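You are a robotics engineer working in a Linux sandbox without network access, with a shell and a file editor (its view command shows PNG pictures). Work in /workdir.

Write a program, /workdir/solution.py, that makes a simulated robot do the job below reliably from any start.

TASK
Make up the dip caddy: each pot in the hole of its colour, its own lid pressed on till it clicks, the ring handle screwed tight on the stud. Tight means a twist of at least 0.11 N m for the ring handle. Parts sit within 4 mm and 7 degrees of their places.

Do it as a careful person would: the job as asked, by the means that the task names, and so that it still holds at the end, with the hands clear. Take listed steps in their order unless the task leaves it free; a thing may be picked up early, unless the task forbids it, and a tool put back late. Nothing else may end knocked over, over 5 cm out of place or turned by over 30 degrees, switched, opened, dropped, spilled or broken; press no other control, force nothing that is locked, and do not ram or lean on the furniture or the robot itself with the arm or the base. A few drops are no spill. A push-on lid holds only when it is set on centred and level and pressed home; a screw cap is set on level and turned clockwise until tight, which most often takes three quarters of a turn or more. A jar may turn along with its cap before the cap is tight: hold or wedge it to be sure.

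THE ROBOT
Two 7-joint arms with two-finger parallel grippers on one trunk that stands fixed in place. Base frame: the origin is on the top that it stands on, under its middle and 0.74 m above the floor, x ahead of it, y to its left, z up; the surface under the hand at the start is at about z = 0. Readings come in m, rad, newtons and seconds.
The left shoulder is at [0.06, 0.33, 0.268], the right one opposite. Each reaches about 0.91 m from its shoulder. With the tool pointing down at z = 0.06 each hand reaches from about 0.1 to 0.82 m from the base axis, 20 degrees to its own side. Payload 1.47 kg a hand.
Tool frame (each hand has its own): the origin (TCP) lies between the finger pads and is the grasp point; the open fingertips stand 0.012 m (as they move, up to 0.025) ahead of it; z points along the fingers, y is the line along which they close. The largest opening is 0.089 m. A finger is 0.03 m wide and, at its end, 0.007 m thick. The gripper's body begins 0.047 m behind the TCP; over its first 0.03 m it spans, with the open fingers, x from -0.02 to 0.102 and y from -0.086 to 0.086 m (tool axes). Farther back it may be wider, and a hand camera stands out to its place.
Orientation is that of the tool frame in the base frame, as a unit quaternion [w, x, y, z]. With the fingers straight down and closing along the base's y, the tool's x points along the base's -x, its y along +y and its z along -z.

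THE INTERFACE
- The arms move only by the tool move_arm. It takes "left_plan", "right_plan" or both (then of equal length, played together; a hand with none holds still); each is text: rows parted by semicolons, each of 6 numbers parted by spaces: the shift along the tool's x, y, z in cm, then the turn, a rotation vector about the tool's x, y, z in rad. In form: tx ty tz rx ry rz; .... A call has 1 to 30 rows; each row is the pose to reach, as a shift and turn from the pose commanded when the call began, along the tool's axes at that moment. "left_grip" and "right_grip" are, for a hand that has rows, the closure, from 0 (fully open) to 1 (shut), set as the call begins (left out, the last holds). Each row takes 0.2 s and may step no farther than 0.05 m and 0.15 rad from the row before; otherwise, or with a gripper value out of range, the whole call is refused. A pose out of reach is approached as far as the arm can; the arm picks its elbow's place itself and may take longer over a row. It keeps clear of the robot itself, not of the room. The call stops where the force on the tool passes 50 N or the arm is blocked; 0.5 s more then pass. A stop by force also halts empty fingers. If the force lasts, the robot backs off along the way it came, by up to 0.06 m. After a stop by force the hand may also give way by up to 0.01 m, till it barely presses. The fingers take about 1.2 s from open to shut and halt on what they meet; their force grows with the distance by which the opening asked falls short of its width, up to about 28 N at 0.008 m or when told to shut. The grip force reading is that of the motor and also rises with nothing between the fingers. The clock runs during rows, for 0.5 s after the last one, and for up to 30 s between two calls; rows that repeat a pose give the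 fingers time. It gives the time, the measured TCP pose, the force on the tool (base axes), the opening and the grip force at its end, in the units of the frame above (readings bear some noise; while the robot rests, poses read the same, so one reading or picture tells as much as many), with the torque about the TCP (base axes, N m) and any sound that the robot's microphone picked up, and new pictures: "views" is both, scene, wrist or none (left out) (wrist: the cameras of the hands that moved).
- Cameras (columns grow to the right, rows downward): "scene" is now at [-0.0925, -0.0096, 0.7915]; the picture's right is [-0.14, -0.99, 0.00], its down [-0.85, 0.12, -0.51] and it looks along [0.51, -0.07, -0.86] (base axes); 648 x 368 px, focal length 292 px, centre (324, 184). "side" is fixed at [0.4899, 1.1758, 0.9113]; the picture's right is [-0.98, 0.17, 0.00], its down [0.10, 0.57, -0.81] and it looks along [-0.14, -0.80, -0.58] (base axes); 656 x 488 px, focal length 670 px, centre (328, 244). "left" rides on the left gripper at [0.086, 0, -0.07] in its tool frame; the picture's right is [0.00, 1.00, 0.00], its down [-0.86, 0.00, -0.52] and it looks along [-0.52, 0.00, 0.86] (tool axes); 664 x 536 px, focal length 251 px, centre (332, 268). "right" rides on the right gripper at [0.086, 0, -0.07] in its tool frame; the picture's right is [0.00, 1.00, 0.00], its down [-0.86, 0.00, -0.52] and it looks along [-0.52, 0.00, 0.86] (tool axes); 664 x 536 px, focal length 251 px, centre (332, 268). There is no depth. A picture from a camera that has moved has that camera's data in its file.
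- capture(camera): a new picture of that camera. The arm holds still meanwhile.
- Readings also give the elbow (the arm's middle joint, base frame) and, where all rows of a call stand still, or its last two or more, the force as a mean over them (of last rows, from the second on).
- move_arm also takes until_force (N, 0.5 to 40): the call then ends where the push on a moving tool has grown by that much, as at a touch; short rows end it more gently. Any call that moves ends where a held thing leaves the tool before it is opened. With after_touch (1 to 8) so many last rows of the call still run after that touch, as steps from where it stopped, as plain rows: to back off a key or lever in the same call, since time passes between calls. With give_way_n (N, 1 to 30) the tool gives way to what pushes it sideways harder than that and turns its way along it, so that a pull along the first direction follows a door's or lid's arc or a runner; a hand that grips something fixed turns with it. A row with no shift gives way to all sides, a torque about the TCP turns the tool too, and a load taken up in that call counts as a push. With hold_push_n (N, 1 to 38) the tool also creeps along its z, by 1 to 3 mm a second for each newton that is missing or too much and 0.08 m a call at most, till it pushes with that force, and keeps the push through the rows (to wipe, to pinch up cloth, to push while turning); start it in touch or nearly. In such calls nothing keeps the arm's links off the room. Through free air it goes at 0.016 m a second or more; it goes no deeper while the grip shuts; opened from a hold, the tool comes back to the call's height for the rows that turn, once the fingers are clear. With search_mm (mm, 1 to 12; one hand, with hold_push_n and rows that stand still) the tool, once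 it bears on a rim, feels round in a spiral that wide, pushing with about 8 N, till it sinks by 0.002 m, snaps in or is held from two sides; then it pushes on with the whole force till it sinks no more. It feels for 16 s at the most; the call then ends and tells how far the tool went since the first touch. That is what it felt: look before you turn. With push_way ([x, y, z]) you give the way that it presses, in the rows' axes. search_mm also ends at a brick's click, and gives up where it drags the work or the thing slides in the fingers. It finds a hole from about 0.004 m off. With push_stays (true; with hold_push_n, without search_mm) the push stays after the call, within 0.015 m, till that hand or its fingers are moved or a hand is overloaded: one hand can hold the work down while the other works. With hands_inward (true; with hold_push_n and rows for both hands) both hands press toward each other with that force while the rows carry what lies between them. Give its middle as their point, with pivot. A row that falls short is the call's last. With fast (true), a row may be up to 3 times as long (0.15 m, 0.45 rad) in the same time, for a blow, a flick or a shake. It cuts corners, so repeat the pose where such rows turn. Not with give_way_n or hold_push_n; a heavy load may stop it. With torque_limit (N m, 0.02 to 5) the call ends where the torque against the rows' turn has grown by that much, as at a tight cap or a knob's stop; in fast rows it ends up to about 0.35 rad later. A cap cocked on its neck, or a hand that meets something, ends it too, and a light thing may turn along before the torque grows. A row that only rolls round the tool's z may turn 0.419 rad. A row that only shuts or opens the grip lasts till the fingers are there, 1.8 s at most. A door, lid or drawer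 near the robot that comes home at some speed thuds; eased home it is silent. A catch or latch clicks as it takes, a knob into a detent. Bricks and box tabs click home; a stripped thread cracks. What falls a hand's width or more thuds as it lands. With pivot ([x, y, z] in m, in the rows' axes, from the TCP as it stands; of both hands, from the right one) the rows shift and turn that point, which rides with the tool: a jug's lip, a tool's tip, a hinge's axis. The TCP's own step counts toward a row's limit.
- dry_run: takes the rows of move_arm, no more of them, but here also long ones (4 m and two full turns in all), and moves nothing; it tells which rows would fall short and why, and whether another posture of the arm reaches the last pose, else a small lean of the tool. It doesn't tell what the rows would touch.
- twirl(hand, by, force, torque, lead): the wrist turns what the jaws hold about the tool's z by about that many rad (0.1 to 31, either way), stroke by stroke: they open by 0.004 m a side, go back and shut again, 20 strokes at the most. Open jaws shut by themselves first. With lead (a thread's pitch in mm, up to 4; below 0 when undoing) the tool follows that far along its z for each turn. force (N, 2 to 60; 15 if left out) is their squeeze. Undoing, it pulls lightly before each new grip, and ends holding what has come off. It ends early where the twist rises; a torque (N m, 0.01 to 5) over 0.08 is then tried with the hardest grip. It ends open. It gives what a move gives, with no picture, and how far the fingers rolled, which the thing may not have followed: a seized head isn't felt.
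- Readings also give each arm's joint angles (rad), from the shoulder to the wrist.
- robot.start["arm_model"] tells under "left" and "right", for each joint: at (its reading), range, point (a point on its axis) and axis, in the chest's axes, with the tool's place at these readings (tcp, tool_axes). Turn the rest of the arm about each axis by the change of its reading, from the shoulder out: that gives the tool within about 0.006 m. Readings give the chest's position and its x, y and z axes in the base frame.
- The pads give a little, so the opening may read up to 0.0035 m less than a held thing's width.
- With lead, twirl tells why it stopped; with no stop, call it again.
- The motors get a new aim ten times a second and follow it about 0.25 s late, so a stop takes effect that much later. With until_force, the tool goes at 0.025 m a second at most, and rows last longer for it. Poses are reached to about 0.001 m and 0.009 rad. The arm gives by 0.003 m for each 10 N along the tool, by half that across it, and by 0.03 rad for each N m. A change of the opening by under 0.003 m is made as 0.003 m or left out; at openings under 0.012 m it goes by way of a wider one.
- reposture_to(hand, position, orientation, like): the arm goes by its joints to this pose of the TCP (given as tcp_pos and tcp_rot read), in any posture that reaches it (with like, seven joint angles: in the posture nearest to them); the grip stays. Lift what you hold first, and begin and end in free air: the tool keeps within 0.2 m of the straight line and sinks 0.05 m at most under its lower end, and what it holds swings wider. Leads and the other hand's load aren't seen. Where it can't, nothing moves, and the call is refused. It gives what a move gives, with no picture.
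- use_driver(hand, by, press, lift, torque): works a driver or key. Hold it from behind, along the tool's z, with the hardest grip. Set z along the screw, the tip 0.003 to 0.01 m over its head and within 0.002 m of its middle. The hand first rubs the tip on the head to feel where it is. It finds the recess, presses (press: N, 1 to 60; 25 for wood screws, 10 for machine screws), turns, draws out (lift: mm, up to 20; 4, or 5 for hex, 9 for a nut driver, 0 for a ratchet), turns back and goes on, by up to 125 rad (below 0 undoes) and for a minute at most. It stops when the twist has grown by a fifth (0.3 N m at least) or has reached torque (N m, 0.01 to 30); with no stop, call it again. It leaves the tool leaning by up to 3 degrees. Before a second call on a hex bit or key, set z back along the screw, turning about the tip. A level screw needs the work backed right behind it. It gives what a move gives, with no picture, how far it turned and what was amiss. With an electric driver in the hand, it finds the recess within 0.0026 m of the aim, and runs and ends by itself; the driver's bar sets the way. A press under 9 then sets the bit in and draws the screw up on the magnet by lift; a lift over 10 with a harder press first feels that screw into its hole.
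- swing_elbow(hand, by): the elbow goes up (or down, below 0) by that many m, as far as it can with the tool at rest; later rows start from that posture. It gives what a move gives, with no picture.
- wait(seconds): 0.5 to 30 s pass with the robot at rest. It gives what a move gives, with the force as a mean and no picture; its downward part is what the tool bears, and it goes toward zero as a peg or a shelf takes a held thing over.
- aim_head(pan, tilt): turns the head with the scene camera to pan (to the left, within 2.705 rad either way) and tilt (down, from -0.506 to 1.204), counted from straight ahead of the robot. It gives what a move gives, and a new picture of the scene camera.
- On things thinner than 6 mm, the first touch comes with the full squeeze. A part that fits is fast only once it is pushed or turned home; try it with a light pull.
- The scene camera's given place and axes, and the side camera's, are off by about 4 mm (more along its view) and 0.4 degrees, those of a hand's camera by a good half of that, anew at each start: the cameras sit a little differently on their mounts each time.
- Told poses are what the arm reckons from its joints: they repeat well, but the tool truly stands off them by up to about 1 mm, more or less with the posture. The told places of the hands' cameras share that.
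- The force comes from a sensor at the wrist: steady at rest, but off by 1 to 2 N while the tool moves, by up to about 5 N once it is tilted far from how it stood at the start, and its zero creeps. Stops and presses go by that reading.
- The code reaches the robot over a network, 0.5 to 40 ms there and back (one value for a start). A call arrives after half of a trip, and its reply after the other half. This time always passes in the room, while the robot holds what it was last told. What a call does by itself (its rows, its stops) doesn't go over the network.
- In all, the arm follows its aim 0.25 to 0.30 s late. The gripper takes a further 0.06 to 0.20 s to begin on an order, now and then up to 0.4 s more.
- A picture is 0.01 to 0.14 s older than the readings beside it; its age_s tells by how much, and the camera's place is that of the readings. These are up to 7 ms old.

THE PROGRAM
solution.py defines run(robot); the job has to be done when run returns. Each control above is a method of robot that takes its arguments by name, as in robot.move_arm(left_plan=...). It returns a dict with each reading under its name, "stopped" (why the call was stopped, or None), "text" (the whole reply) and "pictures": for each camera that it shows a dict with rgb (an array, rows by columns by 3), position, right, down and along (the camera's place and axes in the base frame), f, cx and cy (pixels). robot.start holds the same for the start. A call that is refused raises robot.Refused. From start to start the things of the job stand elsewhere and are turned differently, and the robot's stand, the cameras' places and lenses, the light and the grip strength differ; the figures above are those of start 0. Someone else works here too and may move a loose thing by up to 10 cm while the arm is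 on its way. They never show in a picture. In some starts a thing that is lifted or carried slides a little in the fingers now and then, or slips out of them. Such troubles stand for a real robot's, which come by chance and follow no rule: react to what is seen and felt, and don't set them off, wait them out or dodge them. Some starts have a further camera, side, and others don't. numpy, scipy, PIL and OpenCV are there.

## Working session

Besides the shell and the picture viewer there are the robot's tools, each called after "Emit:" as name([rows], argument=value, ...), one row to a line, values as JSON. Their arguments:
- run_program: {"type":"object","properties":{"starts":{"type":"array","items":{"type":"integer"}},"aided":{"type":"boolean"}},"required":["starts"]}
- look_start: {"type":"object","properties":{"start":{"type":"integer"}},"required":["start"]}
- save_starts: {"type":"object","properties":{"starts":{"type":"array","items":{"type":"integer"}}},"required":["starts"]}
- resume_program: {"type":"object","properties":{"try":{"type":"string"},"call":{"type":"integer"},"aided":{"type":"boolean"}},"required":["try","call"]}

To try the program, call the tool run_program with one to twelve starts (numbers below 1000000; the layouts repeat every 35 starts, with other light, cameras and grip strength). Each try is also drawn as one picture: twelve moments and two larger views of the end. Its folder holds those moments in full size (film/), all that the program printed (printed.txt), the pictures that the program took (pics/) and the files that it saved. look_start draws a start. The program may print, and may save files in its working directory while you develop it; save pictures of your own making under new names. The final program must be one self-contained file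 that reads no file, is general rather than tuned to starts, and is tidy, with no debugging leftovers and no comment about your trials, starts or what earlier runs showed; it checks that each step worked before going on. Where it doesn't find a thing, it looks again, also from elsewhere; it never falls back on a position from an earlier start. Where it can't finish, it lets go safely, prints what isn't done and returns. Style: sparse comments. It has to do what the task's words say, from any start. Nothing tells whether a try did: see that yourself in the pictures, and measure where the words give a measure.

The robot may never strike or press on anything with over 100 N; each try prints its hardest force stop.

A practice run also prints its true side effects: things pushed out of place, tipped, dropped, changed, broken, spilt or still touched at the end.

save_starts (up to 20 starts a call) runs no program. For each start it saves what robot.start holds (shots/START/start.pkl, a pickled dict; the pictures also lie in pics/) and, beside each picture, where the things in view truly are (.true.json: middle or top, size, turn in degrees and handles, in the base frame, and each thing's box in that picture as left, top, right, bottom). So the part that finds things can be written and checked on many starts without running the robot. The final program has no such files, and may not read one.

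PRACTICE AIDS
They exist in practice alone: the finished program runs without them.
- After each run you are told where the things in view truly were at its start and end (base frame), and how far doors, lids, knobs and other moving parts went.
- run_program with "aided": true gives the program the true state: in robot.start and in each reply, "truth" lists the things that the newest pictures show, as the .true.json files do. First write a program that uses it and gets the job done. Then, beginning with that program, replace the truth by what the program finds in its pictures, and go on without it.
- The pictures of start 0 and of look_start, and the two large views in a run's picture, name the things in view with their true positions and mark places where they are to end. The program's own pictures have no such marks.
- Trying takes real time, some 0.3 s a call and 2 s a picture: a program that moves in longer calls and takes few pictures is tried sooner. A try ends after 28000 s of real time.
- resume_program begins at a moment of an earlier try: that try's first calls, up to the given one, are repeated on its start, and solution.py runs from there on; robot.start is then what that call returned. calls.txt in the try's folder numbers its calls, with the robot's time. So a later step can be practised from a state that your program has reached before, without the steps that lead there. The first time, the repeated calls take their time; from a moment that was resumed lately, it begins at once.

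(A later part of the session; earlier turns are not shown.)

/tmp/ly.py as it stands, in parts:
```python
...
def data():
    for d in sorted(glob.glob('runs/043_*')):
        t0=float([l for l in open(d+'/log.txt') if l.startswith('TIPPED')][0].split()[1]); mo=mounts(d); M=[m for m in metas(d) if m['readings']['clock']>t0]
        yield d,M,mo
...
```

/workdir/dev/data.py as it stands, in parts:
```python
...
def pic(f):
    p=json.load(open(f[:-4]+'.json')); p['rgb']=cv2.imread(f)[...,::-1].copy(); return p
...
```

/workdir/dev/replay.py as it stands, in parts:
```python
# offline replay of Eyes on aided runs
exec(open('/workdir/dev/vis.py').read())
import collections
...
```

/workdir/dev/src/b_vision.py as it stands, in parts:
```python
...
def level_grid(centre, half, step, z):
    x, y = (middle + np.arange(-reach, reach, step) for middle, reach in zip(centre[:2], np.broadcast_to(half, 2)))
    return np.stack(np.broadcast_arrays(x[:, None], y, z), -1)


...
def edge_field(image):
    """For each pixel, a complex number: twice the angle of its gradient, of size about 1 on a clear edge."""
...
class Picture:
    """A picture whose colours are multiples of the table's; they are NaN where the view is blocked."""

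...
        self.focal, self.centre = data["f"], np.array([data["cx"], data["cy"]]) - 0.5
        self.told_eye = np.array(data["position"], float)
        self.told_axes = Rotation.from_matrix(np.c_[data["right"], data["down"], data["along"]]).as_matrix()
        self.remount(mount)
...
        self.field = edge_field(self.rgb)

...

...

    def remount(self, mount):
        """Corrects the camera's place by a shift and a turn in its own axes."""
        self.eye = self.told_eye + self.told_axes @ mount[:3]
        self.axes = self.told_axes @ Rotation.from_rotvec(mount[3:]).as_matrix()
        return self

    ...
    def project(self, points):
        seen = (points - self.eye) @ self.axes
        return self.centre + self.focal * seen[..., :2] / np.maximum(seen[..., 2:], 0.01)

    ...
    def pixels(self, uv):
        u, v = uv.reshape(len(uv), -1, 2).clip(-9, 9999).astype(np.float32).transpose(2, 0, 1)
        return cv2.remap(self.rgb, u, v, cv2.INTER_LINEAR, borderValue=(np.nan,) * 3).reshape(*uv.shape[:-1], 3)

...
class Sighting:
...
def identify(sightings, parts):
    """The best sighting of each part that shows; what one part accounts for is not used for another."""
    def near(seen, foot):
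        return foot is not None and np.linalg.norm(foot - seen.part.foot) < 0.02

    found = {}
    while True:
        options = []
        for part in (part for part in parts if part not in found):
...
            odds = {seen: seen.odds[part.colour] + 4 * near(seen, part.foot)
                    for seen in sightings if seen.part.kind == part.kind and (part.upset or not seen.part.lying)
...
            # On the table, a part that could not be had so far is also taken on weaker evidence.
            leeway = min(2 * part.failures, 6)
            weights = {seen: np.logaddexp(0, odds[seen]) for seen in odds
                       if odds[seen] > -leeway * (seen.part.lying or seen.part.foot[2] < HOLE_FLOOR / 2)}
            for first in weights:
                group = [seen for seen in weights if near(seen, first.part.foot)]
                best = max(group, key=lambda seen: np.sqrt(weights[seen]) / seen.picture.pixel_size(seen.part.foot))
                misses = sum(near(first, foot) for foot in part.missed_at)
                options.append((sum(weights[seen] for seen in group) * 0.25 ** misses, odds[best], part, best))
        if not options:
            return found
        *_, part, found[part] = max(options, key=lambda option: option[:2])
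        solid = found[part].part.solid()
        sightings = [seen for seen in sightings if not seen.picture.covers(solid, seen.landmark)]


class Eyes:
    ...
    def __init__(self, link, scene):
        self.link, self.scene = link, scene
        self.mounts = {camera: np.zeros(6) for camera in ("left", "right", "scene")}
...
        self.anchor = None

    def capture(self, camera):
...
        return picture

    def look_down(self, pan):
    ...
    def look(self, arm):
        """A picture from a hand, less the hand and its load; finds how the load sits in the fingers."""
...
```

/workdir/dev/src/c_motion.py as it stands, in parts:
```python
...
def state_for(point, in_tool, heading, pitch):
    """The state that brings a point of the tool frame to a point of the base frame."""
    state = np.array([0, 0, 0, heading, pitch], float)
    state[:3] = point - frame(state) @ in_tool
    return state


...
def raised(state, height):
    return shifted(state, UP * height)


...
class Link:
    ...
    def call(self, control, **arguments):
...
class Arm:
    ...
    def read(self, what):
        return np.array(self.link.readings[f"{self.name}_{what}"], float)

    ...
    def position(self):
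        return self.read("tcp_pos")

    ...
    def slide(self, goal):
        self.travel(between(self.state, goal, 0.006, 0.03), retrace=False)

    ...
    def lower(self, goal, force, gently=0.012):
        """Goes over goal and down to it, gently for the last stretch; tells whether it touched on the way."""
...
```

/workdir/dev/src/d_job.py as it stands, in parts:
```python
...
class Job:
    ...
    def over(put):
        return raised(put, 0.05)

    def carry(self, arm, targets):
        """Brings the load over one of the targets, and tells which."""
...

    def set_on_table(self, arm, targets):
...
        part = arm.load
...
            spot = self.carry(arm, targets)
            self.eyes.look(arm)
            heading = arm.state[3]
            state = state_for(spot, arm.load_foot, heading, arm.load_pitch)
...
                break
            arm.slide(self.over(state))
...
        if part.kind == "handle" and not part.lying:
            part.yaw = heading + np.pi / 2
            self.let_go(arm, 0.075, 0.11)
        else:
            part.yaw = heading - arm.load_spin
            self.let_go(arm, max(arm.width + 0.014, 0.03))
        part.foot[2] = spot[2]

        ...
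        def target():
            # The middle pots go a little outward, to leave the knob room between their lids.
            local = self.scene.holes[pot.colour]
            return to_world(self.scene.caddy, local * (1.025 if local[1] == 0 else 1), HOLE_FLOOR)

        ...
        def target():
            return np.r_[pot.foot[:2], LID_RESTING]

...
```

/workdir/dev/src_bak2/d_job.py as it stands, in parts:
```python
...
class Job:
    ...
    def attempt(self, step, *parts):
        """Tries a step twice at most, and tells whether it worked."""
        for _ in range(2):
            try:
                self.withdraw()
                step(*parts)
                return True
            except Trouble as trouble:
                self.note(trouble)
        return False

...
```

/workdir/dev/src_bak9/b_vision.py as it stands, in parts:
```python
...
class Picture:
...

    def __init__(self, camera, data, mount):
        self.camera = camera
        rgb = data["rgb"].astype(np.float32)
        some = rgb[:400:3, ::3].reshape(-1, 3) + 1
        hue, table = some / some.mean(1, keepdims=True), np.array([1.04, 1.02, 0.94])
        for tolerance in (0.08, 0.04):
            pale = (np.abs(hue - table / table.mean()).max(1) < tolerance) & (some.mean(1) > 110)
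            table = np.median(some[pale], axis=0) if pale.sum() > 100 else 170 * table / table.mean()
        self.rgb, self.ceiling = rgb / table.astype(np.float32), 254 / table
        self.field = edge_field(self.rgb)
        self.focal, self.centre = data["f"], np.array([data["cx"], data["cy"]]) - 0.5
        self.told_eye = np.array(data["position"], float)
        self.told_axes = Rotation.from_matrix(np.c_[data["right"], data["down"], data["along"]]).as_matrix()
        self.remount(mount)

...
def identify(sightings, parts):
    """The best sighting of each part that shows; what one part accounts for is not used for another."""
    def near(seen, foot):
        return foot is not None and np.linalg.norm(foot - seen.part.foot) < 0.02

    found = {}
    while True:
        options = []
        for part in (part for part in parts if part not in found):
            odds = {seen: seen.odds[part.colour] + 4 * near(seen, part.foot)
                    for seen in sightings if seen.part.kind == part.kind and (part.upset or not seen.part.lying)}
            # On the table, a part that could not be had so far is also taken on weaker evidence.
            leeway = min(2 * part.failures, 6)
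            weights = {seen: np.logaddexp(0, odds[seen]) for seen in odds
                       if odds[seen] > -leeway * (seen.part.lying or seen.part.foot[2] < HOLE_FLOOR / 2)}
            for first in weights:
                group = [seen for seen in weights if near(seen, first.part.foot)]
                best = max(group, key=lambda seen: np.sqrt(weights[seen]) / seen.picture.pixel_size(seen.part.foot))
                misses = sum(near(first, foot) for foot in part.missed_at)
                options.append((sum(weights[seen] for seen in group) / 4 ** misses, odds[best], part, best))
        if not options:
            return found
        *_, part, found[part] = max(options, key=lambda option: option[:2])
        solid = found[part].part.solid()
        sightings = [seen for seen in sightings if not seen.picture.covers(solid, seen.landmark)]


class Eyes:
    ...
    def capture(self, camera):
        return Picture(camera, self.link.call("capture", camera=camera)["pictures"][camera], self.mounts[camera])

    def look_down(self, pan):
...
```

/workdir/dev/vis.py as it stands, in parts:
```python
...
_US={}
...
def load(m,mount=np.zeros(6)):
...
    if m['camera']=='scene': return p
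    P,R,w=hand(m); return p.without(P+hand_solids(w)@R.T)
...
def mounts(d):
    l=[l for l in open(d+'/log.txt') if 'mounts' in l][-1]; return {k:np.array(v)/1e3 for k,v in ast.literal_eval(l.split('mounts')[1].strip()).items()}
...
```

```bash
cd /workdir && python3 - <<'E'
import re
p='dev/src/b_vision.py'; s=open(p).read()
old=s[s.index("    def __init__(self, camera, data, mount):"):s.index("    def remount(self, mount):")]
new='''    def __init__(self, camera, data, mount, usual_table=None):
        self.camera, self.rgb = camera, data["rgb"].astype(np.float32)
        self.focal, self.centre = data["f"], np.array([data["cx"], data["cy"]]) - 0.5
        self.told_eye = np.array(data["position"], float)
        self.told_axes = Rotation.from_matrix(np.c_[data["right"], data["down"], data["along"]]).as_matrix()
        self.remount(mount)
        self.table = self.colour_like(self.colour_ahead() if usual_table is None else usual_table)
        self.rgb, self.ceiling = self.rgb / self.table, 254 / self.table
        self.field = edge_field(self.rgb)

    def colour_ahead(self):
        """The main bright colour between the arms, which in a view from high up is the table's."""
        uv = self.project(level_grid((0.28, 0), (0.25, 0.4), 0.01, 0))
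        shown = self.pixels(uv)[uv[..., 1] < 300]
        return np.median(shown[shown.mean(1) >= np.nanpercentile(shown.mean(1), 30)], axis=0)

    def colour_like(self, usual):
        """The middling colour of the bright pixels that have about the hue of a given colour."""
        some = self.rgb[:400:3, ::3].reshape(-1, 3) + 1
        some = some[some.mean(1) > min(0.7 * usual.mean(), 110)]
        hue, colour = some / some.mean(1, keepdims=True), usual
        for tolerance in (0.06, 0.04):
            alike = np.abs(hue - colour / colour.mean()).max(1) < tolerance
            colour = np.median(some[alike], axis=0) if alike.sum() > 100 else colour
        return colour

'''
s=s.replace(old,new)
old='''        return Picture(camera, self.link.call("capture", camera=camera)["pictures"][camera], self.mounts[camera])
'''
new='''        data = self.link.call("capture", camera=camera)["pictures"][camera]
        picture = Picture(camera, data, self.mounts[camera], self.table_colours.get(camera))
        self.table_colours.setdefault(camera, picture.table)
        return picture
'''
assert old in s; s=s.replace(old,new)
old='''        self.anchor = None

    def capture'''
new='''        self.table_colours = {}
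        self.anchor = None

    def capture'''
assert old in s; s=s.replace(old,new)
old="sum(weights[seen] for seen in group) / 4 ** misses"
assert old in s; s=s.replace(old,"sum(weights[seen] for seen in group) * 0.25 ** misses")
old='''            odds = {seen: seen.odds[part.colour] + 4 * near(seen, part.foot)
                    for seen in sightings if seen.part.kind == part.kind and (part.upset or not seen.part.lying)}
'''
new='''            taken = [other.foot for other in parts if other.done and other.kind == part.kind and other is not part]
            odds = {seen: seen.odds[part.colour] + 4 * near(seen, part.foot)
                    for seen in sightings if seen.part.kind == part.kind and (part.upset or not seen.part.lying)
                    and not any(near(seen, foot) for foot in taken)}
'''
assert old in s; s=s.replace(old,new)
open(p,'w').write(s)

p='dev/src/d_job.py'; s=open(p).read()
old=s[s.index("    def set_on_table(self, arm, targets):"):s.index('        if part.kind == "handle" and not part.lying:\n            part.yaw = heading + np.pi / 2')]
new='''    def set_on_table(self, arm, targets):
        """Sets the load down on one of the targets, or on a second one if it does not meet the table at the first."""
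        part = arm.load
        for last in (False, True):
            spot = self.carry(arm, targets)
            self.eyes.look(arm)
            heading = arm.state[3]
            state = state_for(spot, arm.load_foot, heading, arm.load_pitch)
            if (arm.lower(raised(state, -0.012), 2.5) and arm.position[2] < state[2] + 0.014) or last:
                break
            arm.slide(self.over(state))
            targets = [target for target in targets if np.linalg.norm(target[0] - spot) > 0.05]
'''
s=s.replace(old,new); open(p,'w').write(s)

p='dev/vis.py'; s=open(p).read()
old="    p=Picture(m['camera'],pic(m['file']),mount)\n"
new="    p=Picture(m['camera'],pic(m['file']),mount,usual(m['file'],m['camera']))\n"
s=s.replace(old,new).replace("def load(m,",'''_US={}
def usual(f,cam):
    d=os.path.dirname(f)
    if (d,cam) not in _US:
        fs=sorted((g for g in glob.glob(d+f'/*_{cam}.png') if not os.path.basename(g).startswith('000')),key=lambda g:int(os.path.basename(g).split('_')[0]))
        _US[d,cam]=Picture(cam,pic(fs[1] if cam=='scene' and len(fs)>1 else fs[0]),np.zeros(6)).table
    return _US[d,cam]
def load(m,''',1)
open(p,'w').write(s)
E
cat > /tmp/b4.py <<'E'
exec(open('/workdir/dev/vis.py').read())
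def old(rgb):
    rgb=rgb.astype(np.float32); some=rgb[:400:3,::3].reshape(-1,3)+1
    hue,table=some/some.mean(1,keepdims=True),np.array([1.04,1.02,0.94])
    for tol in (0.08,0.04):
        pale=(np.abs(hue-table/table.mean()).max(1)<tol)&(some.mean(1)>110)
        table=np.median(some[pale],axis=0) if pale.sum()>100 else 170*table/table.mean()
    return table
class P(Picture):
    def __init__(s,rgb): s.rgb=rgb.astype(np.float32)
k=int(sys.argv[1]); out=[]; done=set(); runs=[]
for d in sorted(glob.glob('/workdir/runs/0[2-9]*_start*'))[::-1]:
    n=d.split('start')[1]
    fs=glob.glob(d+'/pics/*.png')
    if n in done or len(fs)<60 or not glob.glob(d+'/pics/00[5-9]_left.png'): continue
    done.add(n); runs.append(d)
for d in runs[k::2]:
    fs=sorted(glob.glob(d+'/pics/*.png'),key=lambda f:int(os.path.basename(f).split('_')[0]))
    for f in fs[:130]:
        cam=f[:-4].split('_')[-1]
        if cam=='side' or '/000_' in f: continue
        rgb=cv2.imread(f)[...,::-1]; u=usual(f,cam)
        out.append((f,old(rgb),P(rgb).colour_like(u),u))
pickle.dump(out,open(f'/tmp/tc{k}.pkl','wb'))
E
(timeout 560 python3 /tmp/b4.py 0 & timeout 560 python3 /tmp/b4.py 1; wait)
python3 - <<'E'
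import pickle,numpy as np
O=pickle.load(open('/tmp/tc0.pkl','rb'))+pickle.load(open('/tmp/tc1.pkl','rb'))
print(len(O),len({o[0].split('/pics')[0] for o in O}),O[0][2].dtype)
O=[o for o in O if not('start1024' in o[0] and 'right' in o[0])]
d=np.array([np.abs(o[2]/o[1]-1).max() for o in O]); print(np.percentile(d,[50,90,99,99.9,100]).round(3))
for i in np.argsort(-d)[:25]: print(O[i][0][14:],O[i][1].round(),O[i][2].round(),O[i][3].round())
h=lambda c:c/c.mean()
e=np.array([np.abs(h(o[2])-h(o[3])).max() for o in O]); print('hue new vs usual',np.percentile(e,[50,90,99,99.9,100]).round(3))
e=np.array([np.abs(h(o[1])-h(o[3])).max() for o in O]); print('hue old vs usual',np.percentile(e,[50,90,99,99.9,100]).round(3))
E
```

```text
2434 37 float32
[0.    0.005 0.021 0.338 0.418]
032_start149/pics/019_left.png [173. 159. 141.] [183. 202. 200.] [194. 214. 211.]
032_start149/pics/012_left.png [161. 147. 130.] [167. 184. 180.] [194. 214. 211.]
052_start1034/pics/038_scene.png [165. 153. 139.] [172. 190. 186.] [172. 189. 186.]
052_start1034/pics/039_scene.png [164. 153. 139.] [172. 189. 186.] [172. 189. 186.]
032_start149/pics/015_left.png [182. 170. 153.] [187. 207. 203.] [194. 214. 211.]
046_start1018/pics/332_left.png [178. 175. 162.] [213. 216. 206.] [198. 197. 185.]
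043_start143/pics/186_left.png [200. 184. 162.] [203. 211. 202.] [205. 210. 198.]
043_start143/pics/219_left.png [222. 208. 187.] [222. 229. 218.] [205. 210. 198.]
043_start138/pics/187_left.png [190. 173. 151.] [180. 186. 176.] [180. 185. 174.]
046_start1017/pics/037_scene.png [212. 185. 164.] [194. 167. 142.] [196. 169. 144.]
043_start143/pics/183_left.png [217. 203. 181.] [211. 217. 205.] [205. 210. 198.]
046_start1017/pics/038_scene.png [213. 186. 165.] [196. 169. 144.] [196. 169. 144.]
043_start138/pics/184_left.png [187. 188. 171.] [198. 203. 189.] [180. 185. 174.]
032_start149/pics/008_left.png [183. 201. 194.] [194. 214. 211.] [194. 214. 211.]
043_start143/pics/015_left.png [206. 212. 199.] [212. 218. 207.] [205. 210. 198.]
043_start143/pics/290_left.png [178. 180. 166.] [182. 185. 172.] [205. 210. 198.]
043_start138/pics/219_left.png [180. 184. 171.] [183. 188. 177.] [180. 185. 174.]
043_start143/pics/018_left.png [218. 224. 213.] [223. 231. 220.] [205. 210. 198.]
032_start114/pics/195_right.png [193. 186. 164.] [187. 181. 159.] [179. 174. 151.]
043_start143/pics/215_left.png [208. 213. 200.] [212. 218. 206.] [205. 210. 198.]
043_start138/pics/018_left.png [167. 171. 160.] [170. 174. 164.] [180. 185. 174.]
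032_start149/pics/080_left.png [163. 178. 171.] [166. 182. 175.] [194. 214. 211.]
052_start1034/pics/168_left.png [183. 173. 156.] [185. 177. 159.] [217. 214. 196.]
032_start114/pics/294_right.png [187. 181. 158.] [184. 177. 155.] [179. 174. 151.]
052_start1034/pics/163_left.png [165. 159. 143.] [168. 161. 146.] [217. 214. 196.]
hue new vs usual [0.007 0.016 0.026 0.033 0.036]
hue old vs usual [0.007 0.016 0.029 0.141 0.163]
```

```bash
cd /workdir && sed -i "s#not glob.glob(d+'/pics/00\[5-9\]_left.png')#not (glob.glob(d+'/pics/00[5-9]_left.png')+glob.glob(d+'/pics/01[0-3]_left.png'))#" /tmp/b4.py && (timeout 560 python3 /tmp/b4.py 0 & timeout 560 python3 /tmp/b4.py 1; wait)
python3 - <<'E'
import pickle,numpy as np
O=pickle.load(open('/tmp/tc0.pkl','rb'))+pickle.load(open('/tmp/tc1.pkl','rb'))
print(len(O),len({o[0].split('/pics')[0] for o in O}),O[0][2].dtype)
C=[o for o in O if ('start1024' in o[0] and 'right' in o[0])]
h=lambda c:c/c.mean()
print('1024 right',len(C),np.array([h(o[2]) for o in C]).min(0).round(2),np.array([h(o[2]) for o in C]).max(0).round(2),np.array([o[2].mean() for o in C]).round())
O=[o for o in O if not('start1024' in o[0] and 'right' in o[0])]
d=np.array([np.abs(o[2]/o[1]-1).max() for o in O]); print(np.percentile(d,[50,90,99,99.9,100]).round(3))
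for i in np.argsort(-d)[:25]: print(O[i][0][14:],O[i][1].round(),O[i][2].round(),O[i][3].round())
e=np.array([np.abs(h(o[2])-h(o[3])).max() for o in O]); print('hue new vs usual',np.percentile(e,[50,90,99,99.9,100]).round(3))
for i in np.argsort(-e)[:8]: print(O[i][0][14:],O[i][1].round(),O[i][2].round(),O[i][3].round())
r=np.array([o[2].mean()/o[3].mean() for o in O]); print('brightness / usual',np.percentile(r,[0,.1,1,50,99,100]).round(2))
for i in np.argsort(r)[:8]: print(O[i][0][14:],O[i][1].round(),O[i][2].round(),O[i][3].round())
E
```

```text
7378 115 float32
1024 right 57 [0.77 1.07 1.13] [0.8  1.08 1.16] [186. 192. 179. 198. 185. 183. 188. 192. 200. 196. 194. 196. 189. 190.
 201. 218. 199. 202. 212. 190. 196. 189. 203. 221. 202. 207. 186. 199.
 209. 183. 190. 212. 208. 210. 181. 169. 211. 189. 175. 184. 196. 191.
 183. 184. 185. 199. 204. 195. 188. 200. 192. 207. 180. 200. 207. 210.
 198.]
[0.    0.005 0.031 0.27  0.418]
032_start149/pics/019_left.png [173. 159. 141.] [183. 202. 200.] [194. 214. 211.]
032_start149/pics/012_left.png [161. 147. 130.] [167. 184. 180.] [194. 214. 211.]
052_start1034/pics/038_scene.png [165. 153. 139.] [172. 190. 186.] [172. 189. 186.]
052_start1034/pics/039_scene.png [164. 153. 139.] [172. 189. 186.] [172. 189. 186.]
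032_start149/pics/015_left.png [182. 170. 153.] [187. 207. 203.] [194. 214. 211.]
034_start126/pics/198_right.png [140. 144. 142.] [181. 174. 156.] [181. 173. 156.]
026_start21/pics/038_right.png [156. 160. 153.] [187. 200. 195.] [190. 203. 196.]
046_start1018/pics/332_left.png [178. 175. 162.] [213. 216. 206.] [198. 197. 185.]
032_start122/pics/137_right.png [162. 167. 158.] [205. 196. 169.] [206. 197. 170.]
036_start145/pics/306_right.png [147. 154. 152.] [186. 182. 167.] [180. 174. 158.]
034_start126/pics/038_right.png [155. 161. 157.] [196. 189. 171.] [181. 173. 156.]
032_start122/pics/133_right.png [153. 155. 144.] [192. 182. 156.] [206. 197. 170.]
044_start127/pics/191_right.png [170. 177. 178.] [213. 207. 192.] [181. 175. 162.]
043_start143/pics/186_left.png [200. 184. 162.] [203. 211. 202.] [205. 210. 198.]
037_start139/pics/152_right.png [172. 176. 175.] [212. 205. 193.] [192. 185. 170.]
034_start126/pics/201_right.png [144. 150. 147.] [177. 171. 155.] [181. 173. 156.]
044_start116/pics/211_right.png [162. 162. 157.] [199. 185. 165.] [179. 165. 146.]
037_start139/pics/334_right.png [170. 174. 173.] [207. 200. 186.] [192. 185. 170.]
028_start113/pics/102_right.png [155. 166. 163.] [188. 190. 178.] [182. 182. 166.]
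044_start127/pics/194_right.png [166. 174. 176.] [201. 197. 185.] [181. 175. 162.]
044_start132/pics/201_right.png [165. 165. 164.] [199. 189. 174.] [208. 197. 182.]
046_start1020/pics/110_right.png [161. 167. 166.] [194. 188. 175.] [220. 213. 198.]
043_start144/pics/190_right.png [176. 183. 176.] [211. 206. 188.] [233. 226. 203.]
028_start113/pics/099_right.png [151. 160. 157.] [181. 181. 165.] [182. 182. 166.]
028_start113/pics/038_right.png [147. 157. 155.] [176. 177. 163.] [182. 182. 166.]
hue new vs usual [0.006 0.016 0.028 0.057 0.062]
032_start123/pics/084_left.png [239. 234. 215.] [239. 234. 215.] [256. 256. 256.]
032_start123/pics/089_left.png [238. 233. 215.] [238. 234. 215.] [256. 256. 256.]
052_start1032/pics/371_right.png [155. 151. 144.] [153. 164. 168.] [196. 198. 191.]
052_start1032/pics/038_right.png [180. 181. 174.] [158. 169. 173.] [196. 198. 191.]
026_start18/pics/092_left.png [239. 224. 202.] [242. 226. 204.] [256. 255. 240.]
052_start1032/pics/368_right.png [199. 200. 193.] [163. 174. 178.] [196. 198. 191.]
038_start1001/pics/037_right.png [194. 208. 205.] [196. 210. 204.] [193. 194. 180.]
038_start1002/pics/322_right.png [207. 215. 206.] [206. 213. 204.] [190. 191. 170.]
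brightness / usual [0.72 0.77 0.81 0.98 1.15 1.27]
028_start115/pics/255_right.png [190. 179. 154.] [188. 177. 152.] [254. 248. 219.]
028_start111/pics/143_left.png [133. 128. 120.] [133. 128. 120.] [177. 173. 165.]
051_start2001/pics/403_right.png [170. 159. 144.] [170. 159. 144.] [225. 215. 198.]
051_start2001/pics/309_right.png [171. 161. 145.] [171. 160. 145.] [225. 215. 198.]
046_start1015/pics/386_right.png [161. 160. 144.] [161. 160. 144.] [212. 213. 196.]
032_start149/pics/188_left.png [147. 160. 155.] [148. 162. 156.] [194. 214. 211.]
052_start1034/pics/163_left.png [165. 159. 143.] [168. 161. 146.] [217. 214. 196.]
044_start110/pics/289_left.png [172. 166. 154.] [172. 166. 154.] [223. 217. 202.]
```

```bash
cd /workdir && cat > /tmp/b5.py <<'E'
exec(open('/workdir/dev/vis.py').read())
k=int(sys.argv[1]); O=pickle.load(open(f'/tmp/tc{k}.pkl','rb'))
def est(some,usual,tols,clip):
    some=some[(some.mean(1)>min(0.7*usual.mean(),110))&(some.max(1)<clip)]
    hue,colour=some/some.mean(1,keepdims=True),usual
    for t in tols:
        a=np.abs(hue-colour/colour.mean()).max(1)<t
        colour=np.median(some[a],axis=0) if a.sum()>100 else colour
    return colour
V=[((0.06,0.04),999),((0.04,),999),((0.04,0.04),999),((0.03,0.03),999),((0.03,0.03,0.03),999),((0.025,0.03,0.04),999),((0.03,0.03,0.03),255.5)]
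out=[]
for f,o,n,u in O:
    some=cv2.imread(f)[...,::-1][:400:3,::3].reshape(-1,3).astype(np.float32)+1
    out.append((f,u,[o]+[est(some,u,*v) for v in V]))
pickle.dump(out,open(f'/tmp/td{k}.pkl','wb'))
E
(timeout 570 python3 /tmp/b5.py 0 & timeout 570 python3 /tmp/b5.py 1; wait)
cat > /tmp/b6.py <<'E'
import pickle,numpy as np,collections
O=pickle.load(open('/tmp/td0.pkl','rb'))+pickle.load(open('/tmp/td1.pkl','rb'))
O=[o for o in O if not('start1024' in o[0] and 'right' in o[0]) and 'scene' not in o[0]]
E=np.array([o[2] for o in O]); H=E/E.mean(-1,keepdims=True)
key=np.array([o[0].split('/pics')[0]+o[0].split('_')[-1] for o in O])
M=np.zeros((len(O),3))
for k in set(key): M[key==k]=np.median(H[key==k][:,1],0)
e=np.abs(H-M[:,None]).max(-1)
for j in range(E.shape[1]):
    print(j,np.percentile(e[:,j],[50,90,99,99.9,100]).round(3),[O[i][0][14:].replace('/pics','') for i in np.argsort(-e[:,j])[:4]], 'vs old bright',np.percentile(E[:,j].mean(1)/E[:,0].mean(1),[0,.1,1,50,99]).round(2))
for o in O:
    if any(s in o[0] for s in('123/pics/084_l','123/pics/089_l','1032/pics/038_r','1032/pics/368_r','1032/pics/371_r','start18/pics/092_l','123/pics/008')): print(o[0][14:],o[1],[c.round().tolist() for c in o[2]])
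E
python3 /tmp/b6.py
```

```text
0 [0.005 0.012 0.029 0.088 0.152] ['032_start149/012_left.png', '032_start149/019_left.png', '032_start149/015_left.png', '043_start138/187_left.png'] vs old bright [1. 1. 1. 1. 1.]
1 [0.005 0.012 0.022 0.057 0.064] ['038_start1001/037_right.png', '052_start1032/371_right.png', '052_start1032/038_right.png', '032_start123/084_left.png'] vs old bright [0.87 0.98 0.99 1.   1.01]
2 [0.004 0.011 0.019 0.025 0.029] ['028_start108/190_left.png', '026_start18/191_left.png', '028_start108/150_left.png', '032_start123/084_left.png'] vs old bright [0.8  0.96 0.99 1.   1.07]
3 [0.005 0.012 0.021 0.031 0.057] ['032_start123/084_left.png', '032_start123/089_left.png', '032_start123/077_left.png', '038_start1002/154_right.png'] vs old bright [0.84 0.97 0.99 1.   1.04]
4 [0.005 0.011 0.02  0.026 0.03 ] ['026_start18/136_left.png', '026_start18/141_left.png', '028_start108/190_left.png', '026_start18/191_left.png'] vs old bright [0.77 0.94 0.99 1.   1.07]
5 [0.005 0.012 0.021 0.03  0.041] ['032_start123/077_left.png', '038_start1002/154_right.png', '028_start108/190_left.png', '032_start123/084_left.png'] vs old bright [0.8  0.93 0.99 1.   1.07]
6 [0.005 0.012 0.021 0.03  0.044] ['032_start123/084_left.png', '032_start123/077_left.png', '038_start1002/154_right.png', '026_start18/191_left.png'] vs old bright [0.82 0.96 0.99 1.   1.05]
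7 [0.005 0.012 0.021 0.04  0.051] ['032_start123/233_left.png', '032_start123/102_left.png', '032_start123/095_left.png', '032_start123/071_left.png'] vs old bright [0.6  0.67 0.98 1.   1.07]
032_start123/pics/084_left.png [256. 256. 256.] [[239.0, 234.0, 215.0], [239.0, 234.0, 215.0], [255.0, 255.0, 244.0], [244.0, 240.0, 221.0], [255.0, 255.0, 248.0], [255.0, 255.0, 241.0], [255.0, 254.0, 237.0], [156.0, 154.0, 149.0]]
032_start123/pics/089_left.png [256. 256. 256.] [[238.0, 233.0, 215.0], [238.0, 234.0, 215.0], [255.0, 255.0, 245.0], [245.0, 241.0, 222.0], [255.0, 255.0, 249.0], [255.0, 255.0, 243.0], [255.0, 255.0, 241.0], [195.0, 192.0, 182.0]]
026_start18/pics/092_left.png [256. 255. 240.] [[239.0, 224.0, 202.0], [242.0, 226.0, 204.0], [256.0, 254.0, 233.0], [254.0, 243.0, 219.0], [256.0, 253.0, 231.0], [256.0, 247.0, 224.0], [254.0, 243.0, 219.0], [231.0, 217.0, 196.0]]
052_start1032/pics/038_right.png [196. 198. 191.] [[180.0, 181.0, 174.0], [158.0, 169.0, 173.0], [182.0, 183.0, 176.0], [182.0, 183.0, 175.0], [184.0, 184.0, 177.0], [183.0, 184.0, 177.0], [181.0, 182.0, 175.0], [183.0, 184.0, 177.0]]
052_start1032/pics/368_right.png [196. 198. 191.] [[199.0, 200.0, 193.0], [163.0, 174.0, 178.0], [199.0, 200.0, 194.0], [199.0, 200.0, 193.0], [200.0, 201.0, 194.0], [200.0, 201.0, 194.0], [199.0, 200.0, 194.0], [200.0, 201.0, 194.0]]
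052_start1032/pics/371_right.png [196. 198. 191.] [[155.0, 151.0, 144.0], [153.0, 164.0, 168.0], [180.0, 182.0, 176.0], [180.0, 181.0, 175.0], [181.0, 183.0, 177.0], [181.0, 183.0, 177.0], [180.0, 181.0, 175.0], [181.0, 183.0, 177.0]]
```

```bash
cd /workdir && python3 - <<'E'
p='dev/src/b_vision.py'; s=open(p).read()
old='''        for tolerance in (0.06, 0.04):
            alike = np.abs(hue - colour / colour.mean()).max(1) < tolerance
'''
new='''        for _ in range(2):
            alike = np.abs(hue - colour / colour.mean()).max(1) < 0.04
'''
assert old in s; open(p,'w').write(s.replace(old,new))
E
```

```text
(no output)
```

Emit:
save_starts(starts=[4020,4021,4022,4023,4024,4025,4026,4027,4028,4029,4030,4031,4032,4033,4034,4035,4036,4037,4038,4039])

```text
shots/4020: start.pkl, pics/000_scene.true.json, pics/000_right.true.json, pics/000_left.true.json
shots/4021: start.pkl, pics/000_scene.true.json, pics/000_right.true.json, pics/000_left.true.json, pics/000_side.true.json
shots/4022: start.pkl, pics/000_scene.true.json, pics/000_right.true.json, pics/000_left.true.json
shots/4023: start.pkl, pics/000_scene.true.json, pics/000_right.true.json, pics/000_left.true.json, pics/000_side.true.json
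shots/4024: start.pkl, pics/000_scene.true.json, pics/000_right.true.json, pics/000_left.true.json, pics/000_side.true.json
shots/4025: start.pkl, pics/000_scene.true.json, pics/000_right.true.json, pics/000_left.true.json, pics/000_side.true.json
shots/4026: start.pkl, pics/000_scene.true.json, pics/000_right.true.json, pics/000_left.true.json
shots/4027: start.pkl, pics/000_scene.true.json, pics/000_right.true.json, pics/000_left.true.json, pics/000_side.true.json
shots/4028: start.pkl, pics/000_scene.true.json, pics/000_right.true.json, pics/000_left.true.json
shots/4029: start.pkl, pics/000_scene.true.json, pics/000_right.true.json, pics/000_left.true.json
shots/4030: start.pkl, pics/000_scene.true.json, pics/000_right.true.json, pics/000_left.true.json
shots/4031: start.pkl, pics/000_scene.true.json, pics/000_right.true.json, pics/000_left.true.json, pics/000_side.true.json
shots/4032: start.pkl, pics/000_scene.true.json, pics/000_right.true.json, pics/000_left.true.json
shots/4033: start.pkl, pics/000_scene.true.json, pics/000_right.true.json, pics/000_left.true.json, pics/000_side.true.json
shots/4034: start.pkl, pics/000_scene.true.json, pics/000_right.true.json, pics/000_left.true.json, pics/000_side.true.json
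shots/4035: start.pkl, pics/000_scene.true.json, pics/000_right.true.json, pics/000_left.true.json, pics/000_side.true.json
shots/4036: start.pkl, pics/000_scene.true.json, pics/000_right.true.json, pics/000_left.true.json, pics/000_side.true.json
shots/4037: start.pkl, pics/000_scene.true.json, pics/000_right.true.json, pics/000_left.true.json
shots/4038: start.pkl, pics/000_scene.true.json, pics/000_right.true.json, pics/000_left.true.json
shots/4039: start.pkl, pics/000_scene.true.json, pics/000_right.true.json, pics/000_left.true.json, pics/000_side.true.json
```

Emit:
save_starts(starts=[4040,4041,4042,4043,4044,4045,4046,4047,4048,4049,4050,4051,4052,4053,4054,4055,4056,4057,4058,4059])

```text
shots/4040: start.pkl, pics/000_scene.true.json, pics/000_right.true.json, pics/000_left.true.json
shots/4041: start.pkl, pics/000_scene.true.json, pics/000_right.true.json, pics/000_left.true.json
shots/4042: start.pkl, pics/000_scene.true.json, pics/000_right.true.json, pics/000_left.true.json, pics/000_side.true.json
shots/4043: start.pkl, pics/000_scene.true.json, pics/000_right.true.json, pics/000_left.true.json
shots/4044: start.pkl, pics/000_scene.true.json, pics/000_right.true.json, pics/000_left.true.json, pics/000_side.true.json
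shots/4045: start.pkl, pics/000_scene.true.json, pics/000_right.true.json, pics/000_left.true.json
shots/4046: start.pkl, pics/000_scene.true.json, pics/000_right.true.json, pics/000_left.true.json
shots/4047: start.pkl, pics/000_scene.true.json, pics/000_right.true.json, pics/000_left.true.json
shots/4048: start.pkl, pics/000_scene.true.json, pics/000_right.true.json, pics/000_left.true.json
shots/4049: start.pkl, pics/000_scene.true.json, pics/000_right.true.json, pics/000_left.true.json
shots/4050: start.pkl, pics/000_scene.true.json, pics/000_right.true.json, pics/000_left.true.json, pics/000_side.true.json
shots/4051: start.pkl, pics/000_scene.true.json, pics/000_right.true.json, pics/000_left.true.json, pics/000_side.true.json
shots/4052: start.pkl, pics/000_scene.true.json, pics/000_right.true.json, pics/000_left.true.json
shots/4053: start.pkl, pics/000_scene.true.json, pics/000_right.true.json, pics/000_left.true.json, pics/000_side.true.json
shots/4054: start.pkl, pics/000_scene.true.json, pics/000_right.true.json, pics/000_left.true.json, pics/000_side.true.json
shots/4055: start.pkl, pics/000_scene.true.json, pics/000_right.true.json, pics/000_left.true.json, pics/000_side.true.json
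shots/4056: start.pkl, pics/000_scene.true.json, pics/000_right.true.json, pics/000_left.true.json, pics/000_side.true.json
shots/4057: start.pkl, pics/000_scene.true.json, pics/000_right.true.json, pics/000_left.true.json, pics/000_side.true.json
shots/4058: start.pkl, pics/000_scene.true.json, pics/000_right.true.json, pics/000_left.true.json, pics/000_side.true.json
shots/4059: start.pkl, pics/000_scene.true.json, pics/000_right.true.json, pics/000_left.true.json, pics/000_side.true.json
```

Emit:
save_starts(starts=[4060,4061,4062,4063,4064,4065,4066,4067,4068,4069,4070,4071,4072,4073,4074,4075,4076,4077,4078,4079])

```text
shots/4060: start.pkl, pics/000_scene.true.json, pics/000_right.true.json, pics/000_left.true.json, pics/000_side.true.json
shots/4061: start.pkl, pics/000_scene.true.json, pics/000_right.true.json, pics/000_left.true.json, pics/000_side.true.json
shots/4062: start.pkl, pics/000_scene.true.json, pics/000_right.true.json, pics/000_left.true.json
shots/4063: start.pkl, pics/000_scene.true.json, pics/000_right.true.json, pics/000_left.true.json
shots/4064: start.pkl, pics/000_scene.true.json, pics/000_right.true.json, pics/000_left.true.json
shots/4065: start.pkl, pics/000_scene.true.json, pics/000_right.true.json, pics/000_left.true.json, pics/000_side.true.json
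shots/4066: start.pkl, pics/000_scene.true.json, pics/000_right.true.json, pics/000_left.true.json
shots/4067: start.pkl, pics/000_scene.true.json, pics/000_right.true.json, pics/000_left.true.json
shots/4068: start.pkl, pics/000_scene.true.json, pics/000_right.true.json, pics/000_left.true.json
shots/4069: start.pkl, pics/000_scene.true.json, pics/000_right.true.json, pics/000_left.true.json, pics/000_side.true.json
shots/4070: start.pkl, pics/000_scene.true.json, pics/000_right.true.json, pics/000_left.true.json, pics/000_side.true.json
shots/4071: start.pkl, pics/000_scene.true.json, pics/000_right.true.json, pics/000_left.true.json
shots/4072: start.pkl, pics/000_scene.true.json, pics/000_right.true.json, pics/000_left.true.json
shots/4073: start.pkl, pics/000_scene.true.json, pics/000_right.true.json, pics/000_left.true.json, pics/000_side.true.json
shots/4074: start.pkl, pics/000_scene.true.json, pics/000_right.true.json, pics/000_left.true.json, pics/000_side.true.json
shots/4075: start.pkl, pics/000_scene.true.json, pics/000_right.true.json, pics/000_left.true.json
shots/4076: start.pkl, pics/000_scene.true.json, pics/000_right.true.json, pics/000_left.true.json
shots/4077: start.pkl, pics/000_scene.true.json, pics/000_right.true.json, pics/000_left.true.json, pics/000_side.true.json
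shots/4078: start.pkl, pics/000_scene.true.json, pics/000_right.true.json, pics/000_left.true.json
shots/4079: start.pkl, pics/000_scene.true.json, pics/000_right.true.json, pics/000_left.true.json, pics/000_side.true.json
```

Emit:
save_starts(starts=[4080,4081,4082,4083,4084,4085,4086,4087,4088,4089,4090,4091,4092,4093,4094,4095,4096,4097,4098,4099])

```text
shots/4080: start.pkl, pics/000_scene.true.json, pics/000_right.true.json, pics/000_left.true.json, pics/000_side.true.json
shots/4081: start.pkl, pics/000_scene.true.json, pics/000_right.true.json, pics/000_left.true.json
shots/4082: start.pkl, pics/000_scene.true.json, pics/000_right.true.json, pics/000_left.true.json
shots/4083: start.pkl, pics/000_scene.true.json, pics/000_right.true.json, pics/000_left.true.json, pics/000_side.true.json
shots/4084: start.pkl, pics/000_scene.true.json, pics/000_right.true.json, pics/000_left.true.json
shots/4085: start.pkl, pics/000_scene.true.json, pics/000_right.true.json, pics/000_left.true.json
shots/4086: start.pkl, pics/000_scene.true.json, pics/000_right.true.json, pics/000_left.true.json
shots/4087: start.pkl, pics/000_scene.true.json, pics/000_right.true.json, pics/000_left.true.json, pics/000_side.true.json
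shots/4088: start.pkl, pics/000_scene.true.json, pics/000_right.true.json, pics/000_left.true.json, pics/000_side.true.json
shots/4089: start.pkl, pics/000_scene.true.json, pics/000_right.true.json, pics/000_left.true.json
shots/4090: start.pkl, pics/000_scene.true.json, pics/000_right.true.json, pics/000_left.true.json
shots/4091: start.pkl, pics/000_scene.true.json, pics/000_right.true.json, pics/000_left.true.json
shots/4092: start.pkl, pics/000_scene.true.json, pics/000_right.true.json, pics/000_left.true.json, pics/000_side.true.json
shots/4093: start.pkl, pics/000_scene.true.json, pics/000_right.true.json, pics/000_left.true.json, pics/000_side.true.json
shots/4094: start.pkl, pics/000_scene.true.json, pics/000_right.true.json, pics/000_left.true.json, pics/000_side.true.json
shots/4095: start.pkl, pics/000_scene.true.json, pics/000_right.true.json, pics/000_left.true.json, pics/000_side.true.json
shots/4096: start.pkl, pics/000_scene.true.json, pics/000_right.true.json, pics/000_left.true.json
shots/4097: start.pkl, pics/000_scene.true.json, pics/000_right.true.json, pics/000_left.true.json
shots/4098: start.pkl, pics/000_scene.true.json, pics/000_right.true.json, pics/000_left.true.json
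shots/4099: start.pkl, pics/000_scene.true.json, pics/000_right.true.json, pics/000_left.true.json, pics/000_side.true.json
```

Emit:
save_starts(starts=[4100,4101,4102,4103,4104,4105,4106,4107,4108,4109,4110,4111,4112,4113,4114,4115,4116,4117,4118,4119])

```text
shots/4100: start.pkl, pics/000_scene.true.json, pics/000_right.true.json, pics/000_left.true.json, pics/000_side.true.json
shots/4101: start.pkl, pics/000_scene.true.json, pics/000_right.true.json, pics/000_left.true.json, pics/000_side.true.json
shots/4102: start.pkl, pics/000_scene.true.json, pics/000_right.true.json, pics/000_left.true.json, pics/000_side.true.json
shots/4103: start.pkl, pics/000_scene.true.json, pics/000_right.true.json, pics/000_left.true.json
shots/4104: start.pkl, pics/000_scene.true.json, pics/000_right.true.json, pics/000_left.true.json
shots/4105: start.pkl, pics/000_scene.true.json, pics/000_right.true.json, pics/000_left.true.json
shots/4106: start.pkl, pics/000_scene.true.json, pics/000_right.true.json, pics/000_left.true.json, pics/000_side.true.json
shots/4107: start.pkl, pics/000_scene.true.json, pics/000_right.true.json, pics/000_left.true.json
shots/4108: start.pkl, pics/000_scene.true.json, pics/000_right.true.json, pics/000_left.true.json, pics/000_side.true.json
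shots/4109: start.pkl, pics/000_scene.true.json, pics/000_right.true.json, pics/000_left.true.json, pics/000_side.true.json
shots/4110: start.pkl, pics/000_scene.true.json, pics/000_right.true.json, pics/000_left.true.json
shots/4111: start.pkl, pics/000_scene.true.json, pics/000_right.true.json, pics/000_left.true.json, pics/000_side.true.json
shots/4112: start.pkl, pics/000_scene.true.json, pics/000_right.true.json, pics/000_left.true.json
shots/4113: start.pkl, pics/000_scene.true.json, pics/000_right.true.json, pics/000_left.true.json
shots/4114: start.pkl, pics/000_scene.true.json, pics/000_right.true.json, pics/000_left.true.json
shots/4115: start.pkl, pics/000_scene.true.json, pics/000_right.true.json, pics/000_left.true.json
shots/4116: start.pkl, pics/000_scene.true.json, pics/000_right.true.json, pics/000_left.true.json, pics/000_side.true.json
shots/4117: start.pkl, pics/000_scene.true.json, pics/000_right.true.json, pics/000_left.true.json
shots/4118: start.pkl, pics/000_scene.true.json, pics/000_right.true.json, pics/000_left.true.json, pics/000_side.true.json
shots/4119: start.pkl, pics/000_scene.true.json, pics/000_right.true.json, pics/000_left.true.json, pics/000_side.true.json
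```

```bash
cd /workdir && cat > /tmp/b7.py <<'E'
exec(open('/workdir/dev/vis.py').read())
S={}; ran={d.split('start')[-1] for d in glob.glob('/workdir/runs/0[2-9]*_start*')}
for d in sorted(glob.glob('/workdir/runs/*_start*'))+sorted(glob.glob('/workdir/shots/*')):
    n=d.split('start')[-1] if 'runs' in d else d.split('/')[-1]
    for cam in ('left','right','scene'):
        f=d+f'/pics/000_{cam}.png'
        if not os.path.exists(f) or (n,cam) in S: continue
        data=pic(f); p=Picture(cam,data,np.zeros(6)); g=p.rgb.mean(-1)
        tab=cv2.erode((np.abs(cv2.GaussianBlur(p.rgb,(0,0),2)-1).max(-1)<.1).astype(np.uint8),np.ones((9,9)))>0
        hp=g-cv2.GaussianBlur(g,(0,0),2); noise=1.48*np.median(np.abs(hp[tab])) if tab.sum()>100 else np.nan
        gr=lambda s:np.hypot(*np.gradient(cv2.GaussianBlur(g,(0,0),s) if s else g))
        a,b=gr(0),gr(2); strong=(b>np.percentile(b,99))&(a==cv2.dilate(a,np.ones((3,3)))); sharp=np.median(a[strong]/b[strong])
        black=np.percentile(g,3); h=p.table/p.table.mean()
        sat=np.percentile(np.ptp(cv2.GaussianBlur(p.rgb,(0,0),1),axis=-1),99.9)
        S[n,cam]=dict(bright=p.table.mean(),warm=h[0]-h[2],green=h[1],noise=noise,sharp=sharp,black=black,sat=sat,f=data['f'],file=f)
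pickle.dump(S,open('/tmp/camstats.pkl','wb'))
print(len(S)//3,'starts')
for cams in (('left','right'),('scene',)):
    K=[k for k in S if k[1] in cams]; print(cams)
    for q in ('bright','warm','green','noise','sharp','black','sat','f'):
        v=np.array([S[k][q] for k in K]); o=np.argsort(np.nan_to_num(v,nan=np.nanmedian(v)))
        fm=lambda i:f"{K[i][0]}{K[i][1][0]}{'*' if K[i][0] in ran else ''}:{v[i]:.3g}"
        print(' ',q,np.nanpercentile(v,[2,50,98]).round(3),'| low',*map(fm,o[:5]),'| high',*map(fm,o[::-1][:5]))
E
python3 /tmp/b7.py
```

```text
347 starts
('left', 'right')
  bright [155.907 187.    225.333] | low 4085r:126 11l*:139 2034r:139 2026r:142 2032r:147 | high 219r:256 123l*:256 18l*:243 159r:234 4028r:234
  warm [0.    0.099 0.193] | low 1024r*:-0.365 149l*:-0.065 4016l:-0.0629 21r*:-0.0307 4096l:-0.0296 | high 4111r:0.311 11l*:0.267 4083r:0.263 4067r:0.256 2037l:0.234
  green [1.006 1.022 1.037] | low 4018l:0.996 123l*:1 219r:1 4030l:1 4038r:1 | high 1024r*:1.07 2023l:1.05 105r*:1.05 4091r:1.04 4016l:1.04
  noise [0.003 0.006 0.013] | low 219r:0.00129 123l*:0.00162 2060r:0.00258 4042l:0.00264 4110r:0.00281 | high 108r*:0.0146 4065r:0.0145 2059l:0.0135 4021l:0.0135 2021l:0.0133
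  sharp [2.188 3.192 4.514] | low 148l*:2.09 4042l:2.1 164r:2.1 4081l:2.11 2062l:2.12 | high 122l*:4.73 2037r:4.71 116r*:4.7 2023l:4.66 2069l:4.66
  black [0.168 0.198 0.234] | low 1008l*:0.137 4055r:0.149 17l:0.151 2027r:0.153 4092r:0.157 | high 144r*:0.253 219r:0.25 1016r*:0.247 26r:0.243 1022r*:0.241
  sat [0.651 0.826 0.924] | low 4016r:0.544 1017l*:0.565 4073r:0.583 156l*:0.613 2019r:0.617 | high 4065r:0.969 54l:0.959 20l:0.944 2015r:0.944 1000r*:0.938
  f [250.6 250.6 250.6] | low 0l:251 0r:251 17l:251 17r:251 3l:251 | high 79r:251 79l:251 4119r:251 4119l:251 4118r:251
('scene',)
  bright [147.64  172.    208.053] | low 4103s:135 4082s:139 2002s*:140 2059s:142 128s*:144 | high 31s*:256 141s*:227 2060s:222 79s:211 4069s:210
  warm [-0.006  0.103  0.228] | low 2072s:-0.0669 1034s*:-0.0669 148s*:-0.033 161s:-0.0219 156s*:-0.0206 | high 1017s*:0.311 126s*:0.276 4112s:0.267 4093s:0.24 2049s:0.239
  green [0.998 1.018 1.036] | low 2068s:0.983 18s*:0.988 4112s:0.992 1017s*:0.994 152s*:0.996 | high 4050s:1.04 4100s:1.04 122s*:1.04 2072s:1.04 1034s*:1.04
  noise [0.004 0.007 0.014] | low 31s*:0.00128 4004s:0.00341 2060s:0.00352 2024s:0.00396 1013s*:0.004 | high 2044s:0.016 22s*:0.0157 4034s:0.015 4103s:0.015 1030s*:0.0149
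  sharp [3.11  3.873 4.792] | low 4078s:2.98 4087s:3.01 2030s:3.06 4081s:3.07 4007s:3.1 | high 4044s:4.86 2032s:4.85 4066s:4.83 4084s:4.82 22s*:4.82
  black [0.275 0.338 0.408] | low 140s*:0.257 1031s*:0.257 1008s*:0.259 1029s*:0.261 4050s:0.264 | high 4077s:0.443 2067s:0.44 4058s:0.435 4092s:0.427 4027s:0.423
  sat [0.598 0.753 0.851] | low 1023s*:0.387 4077s:0.499 4004s:0.573 23s:0.578 4058s:0.588 | high 4074s:0.865 4050s:0.858 4082s:0.856 13s:0.853 140s*:0.852
  f [221.1 257.7 505.5] | low 23s:219 4116s:220 4058s:220 2058s:220 2026s:220 | high 2070s:506 4077s:506 2035s:506 4004s:506 1023s*:506
```

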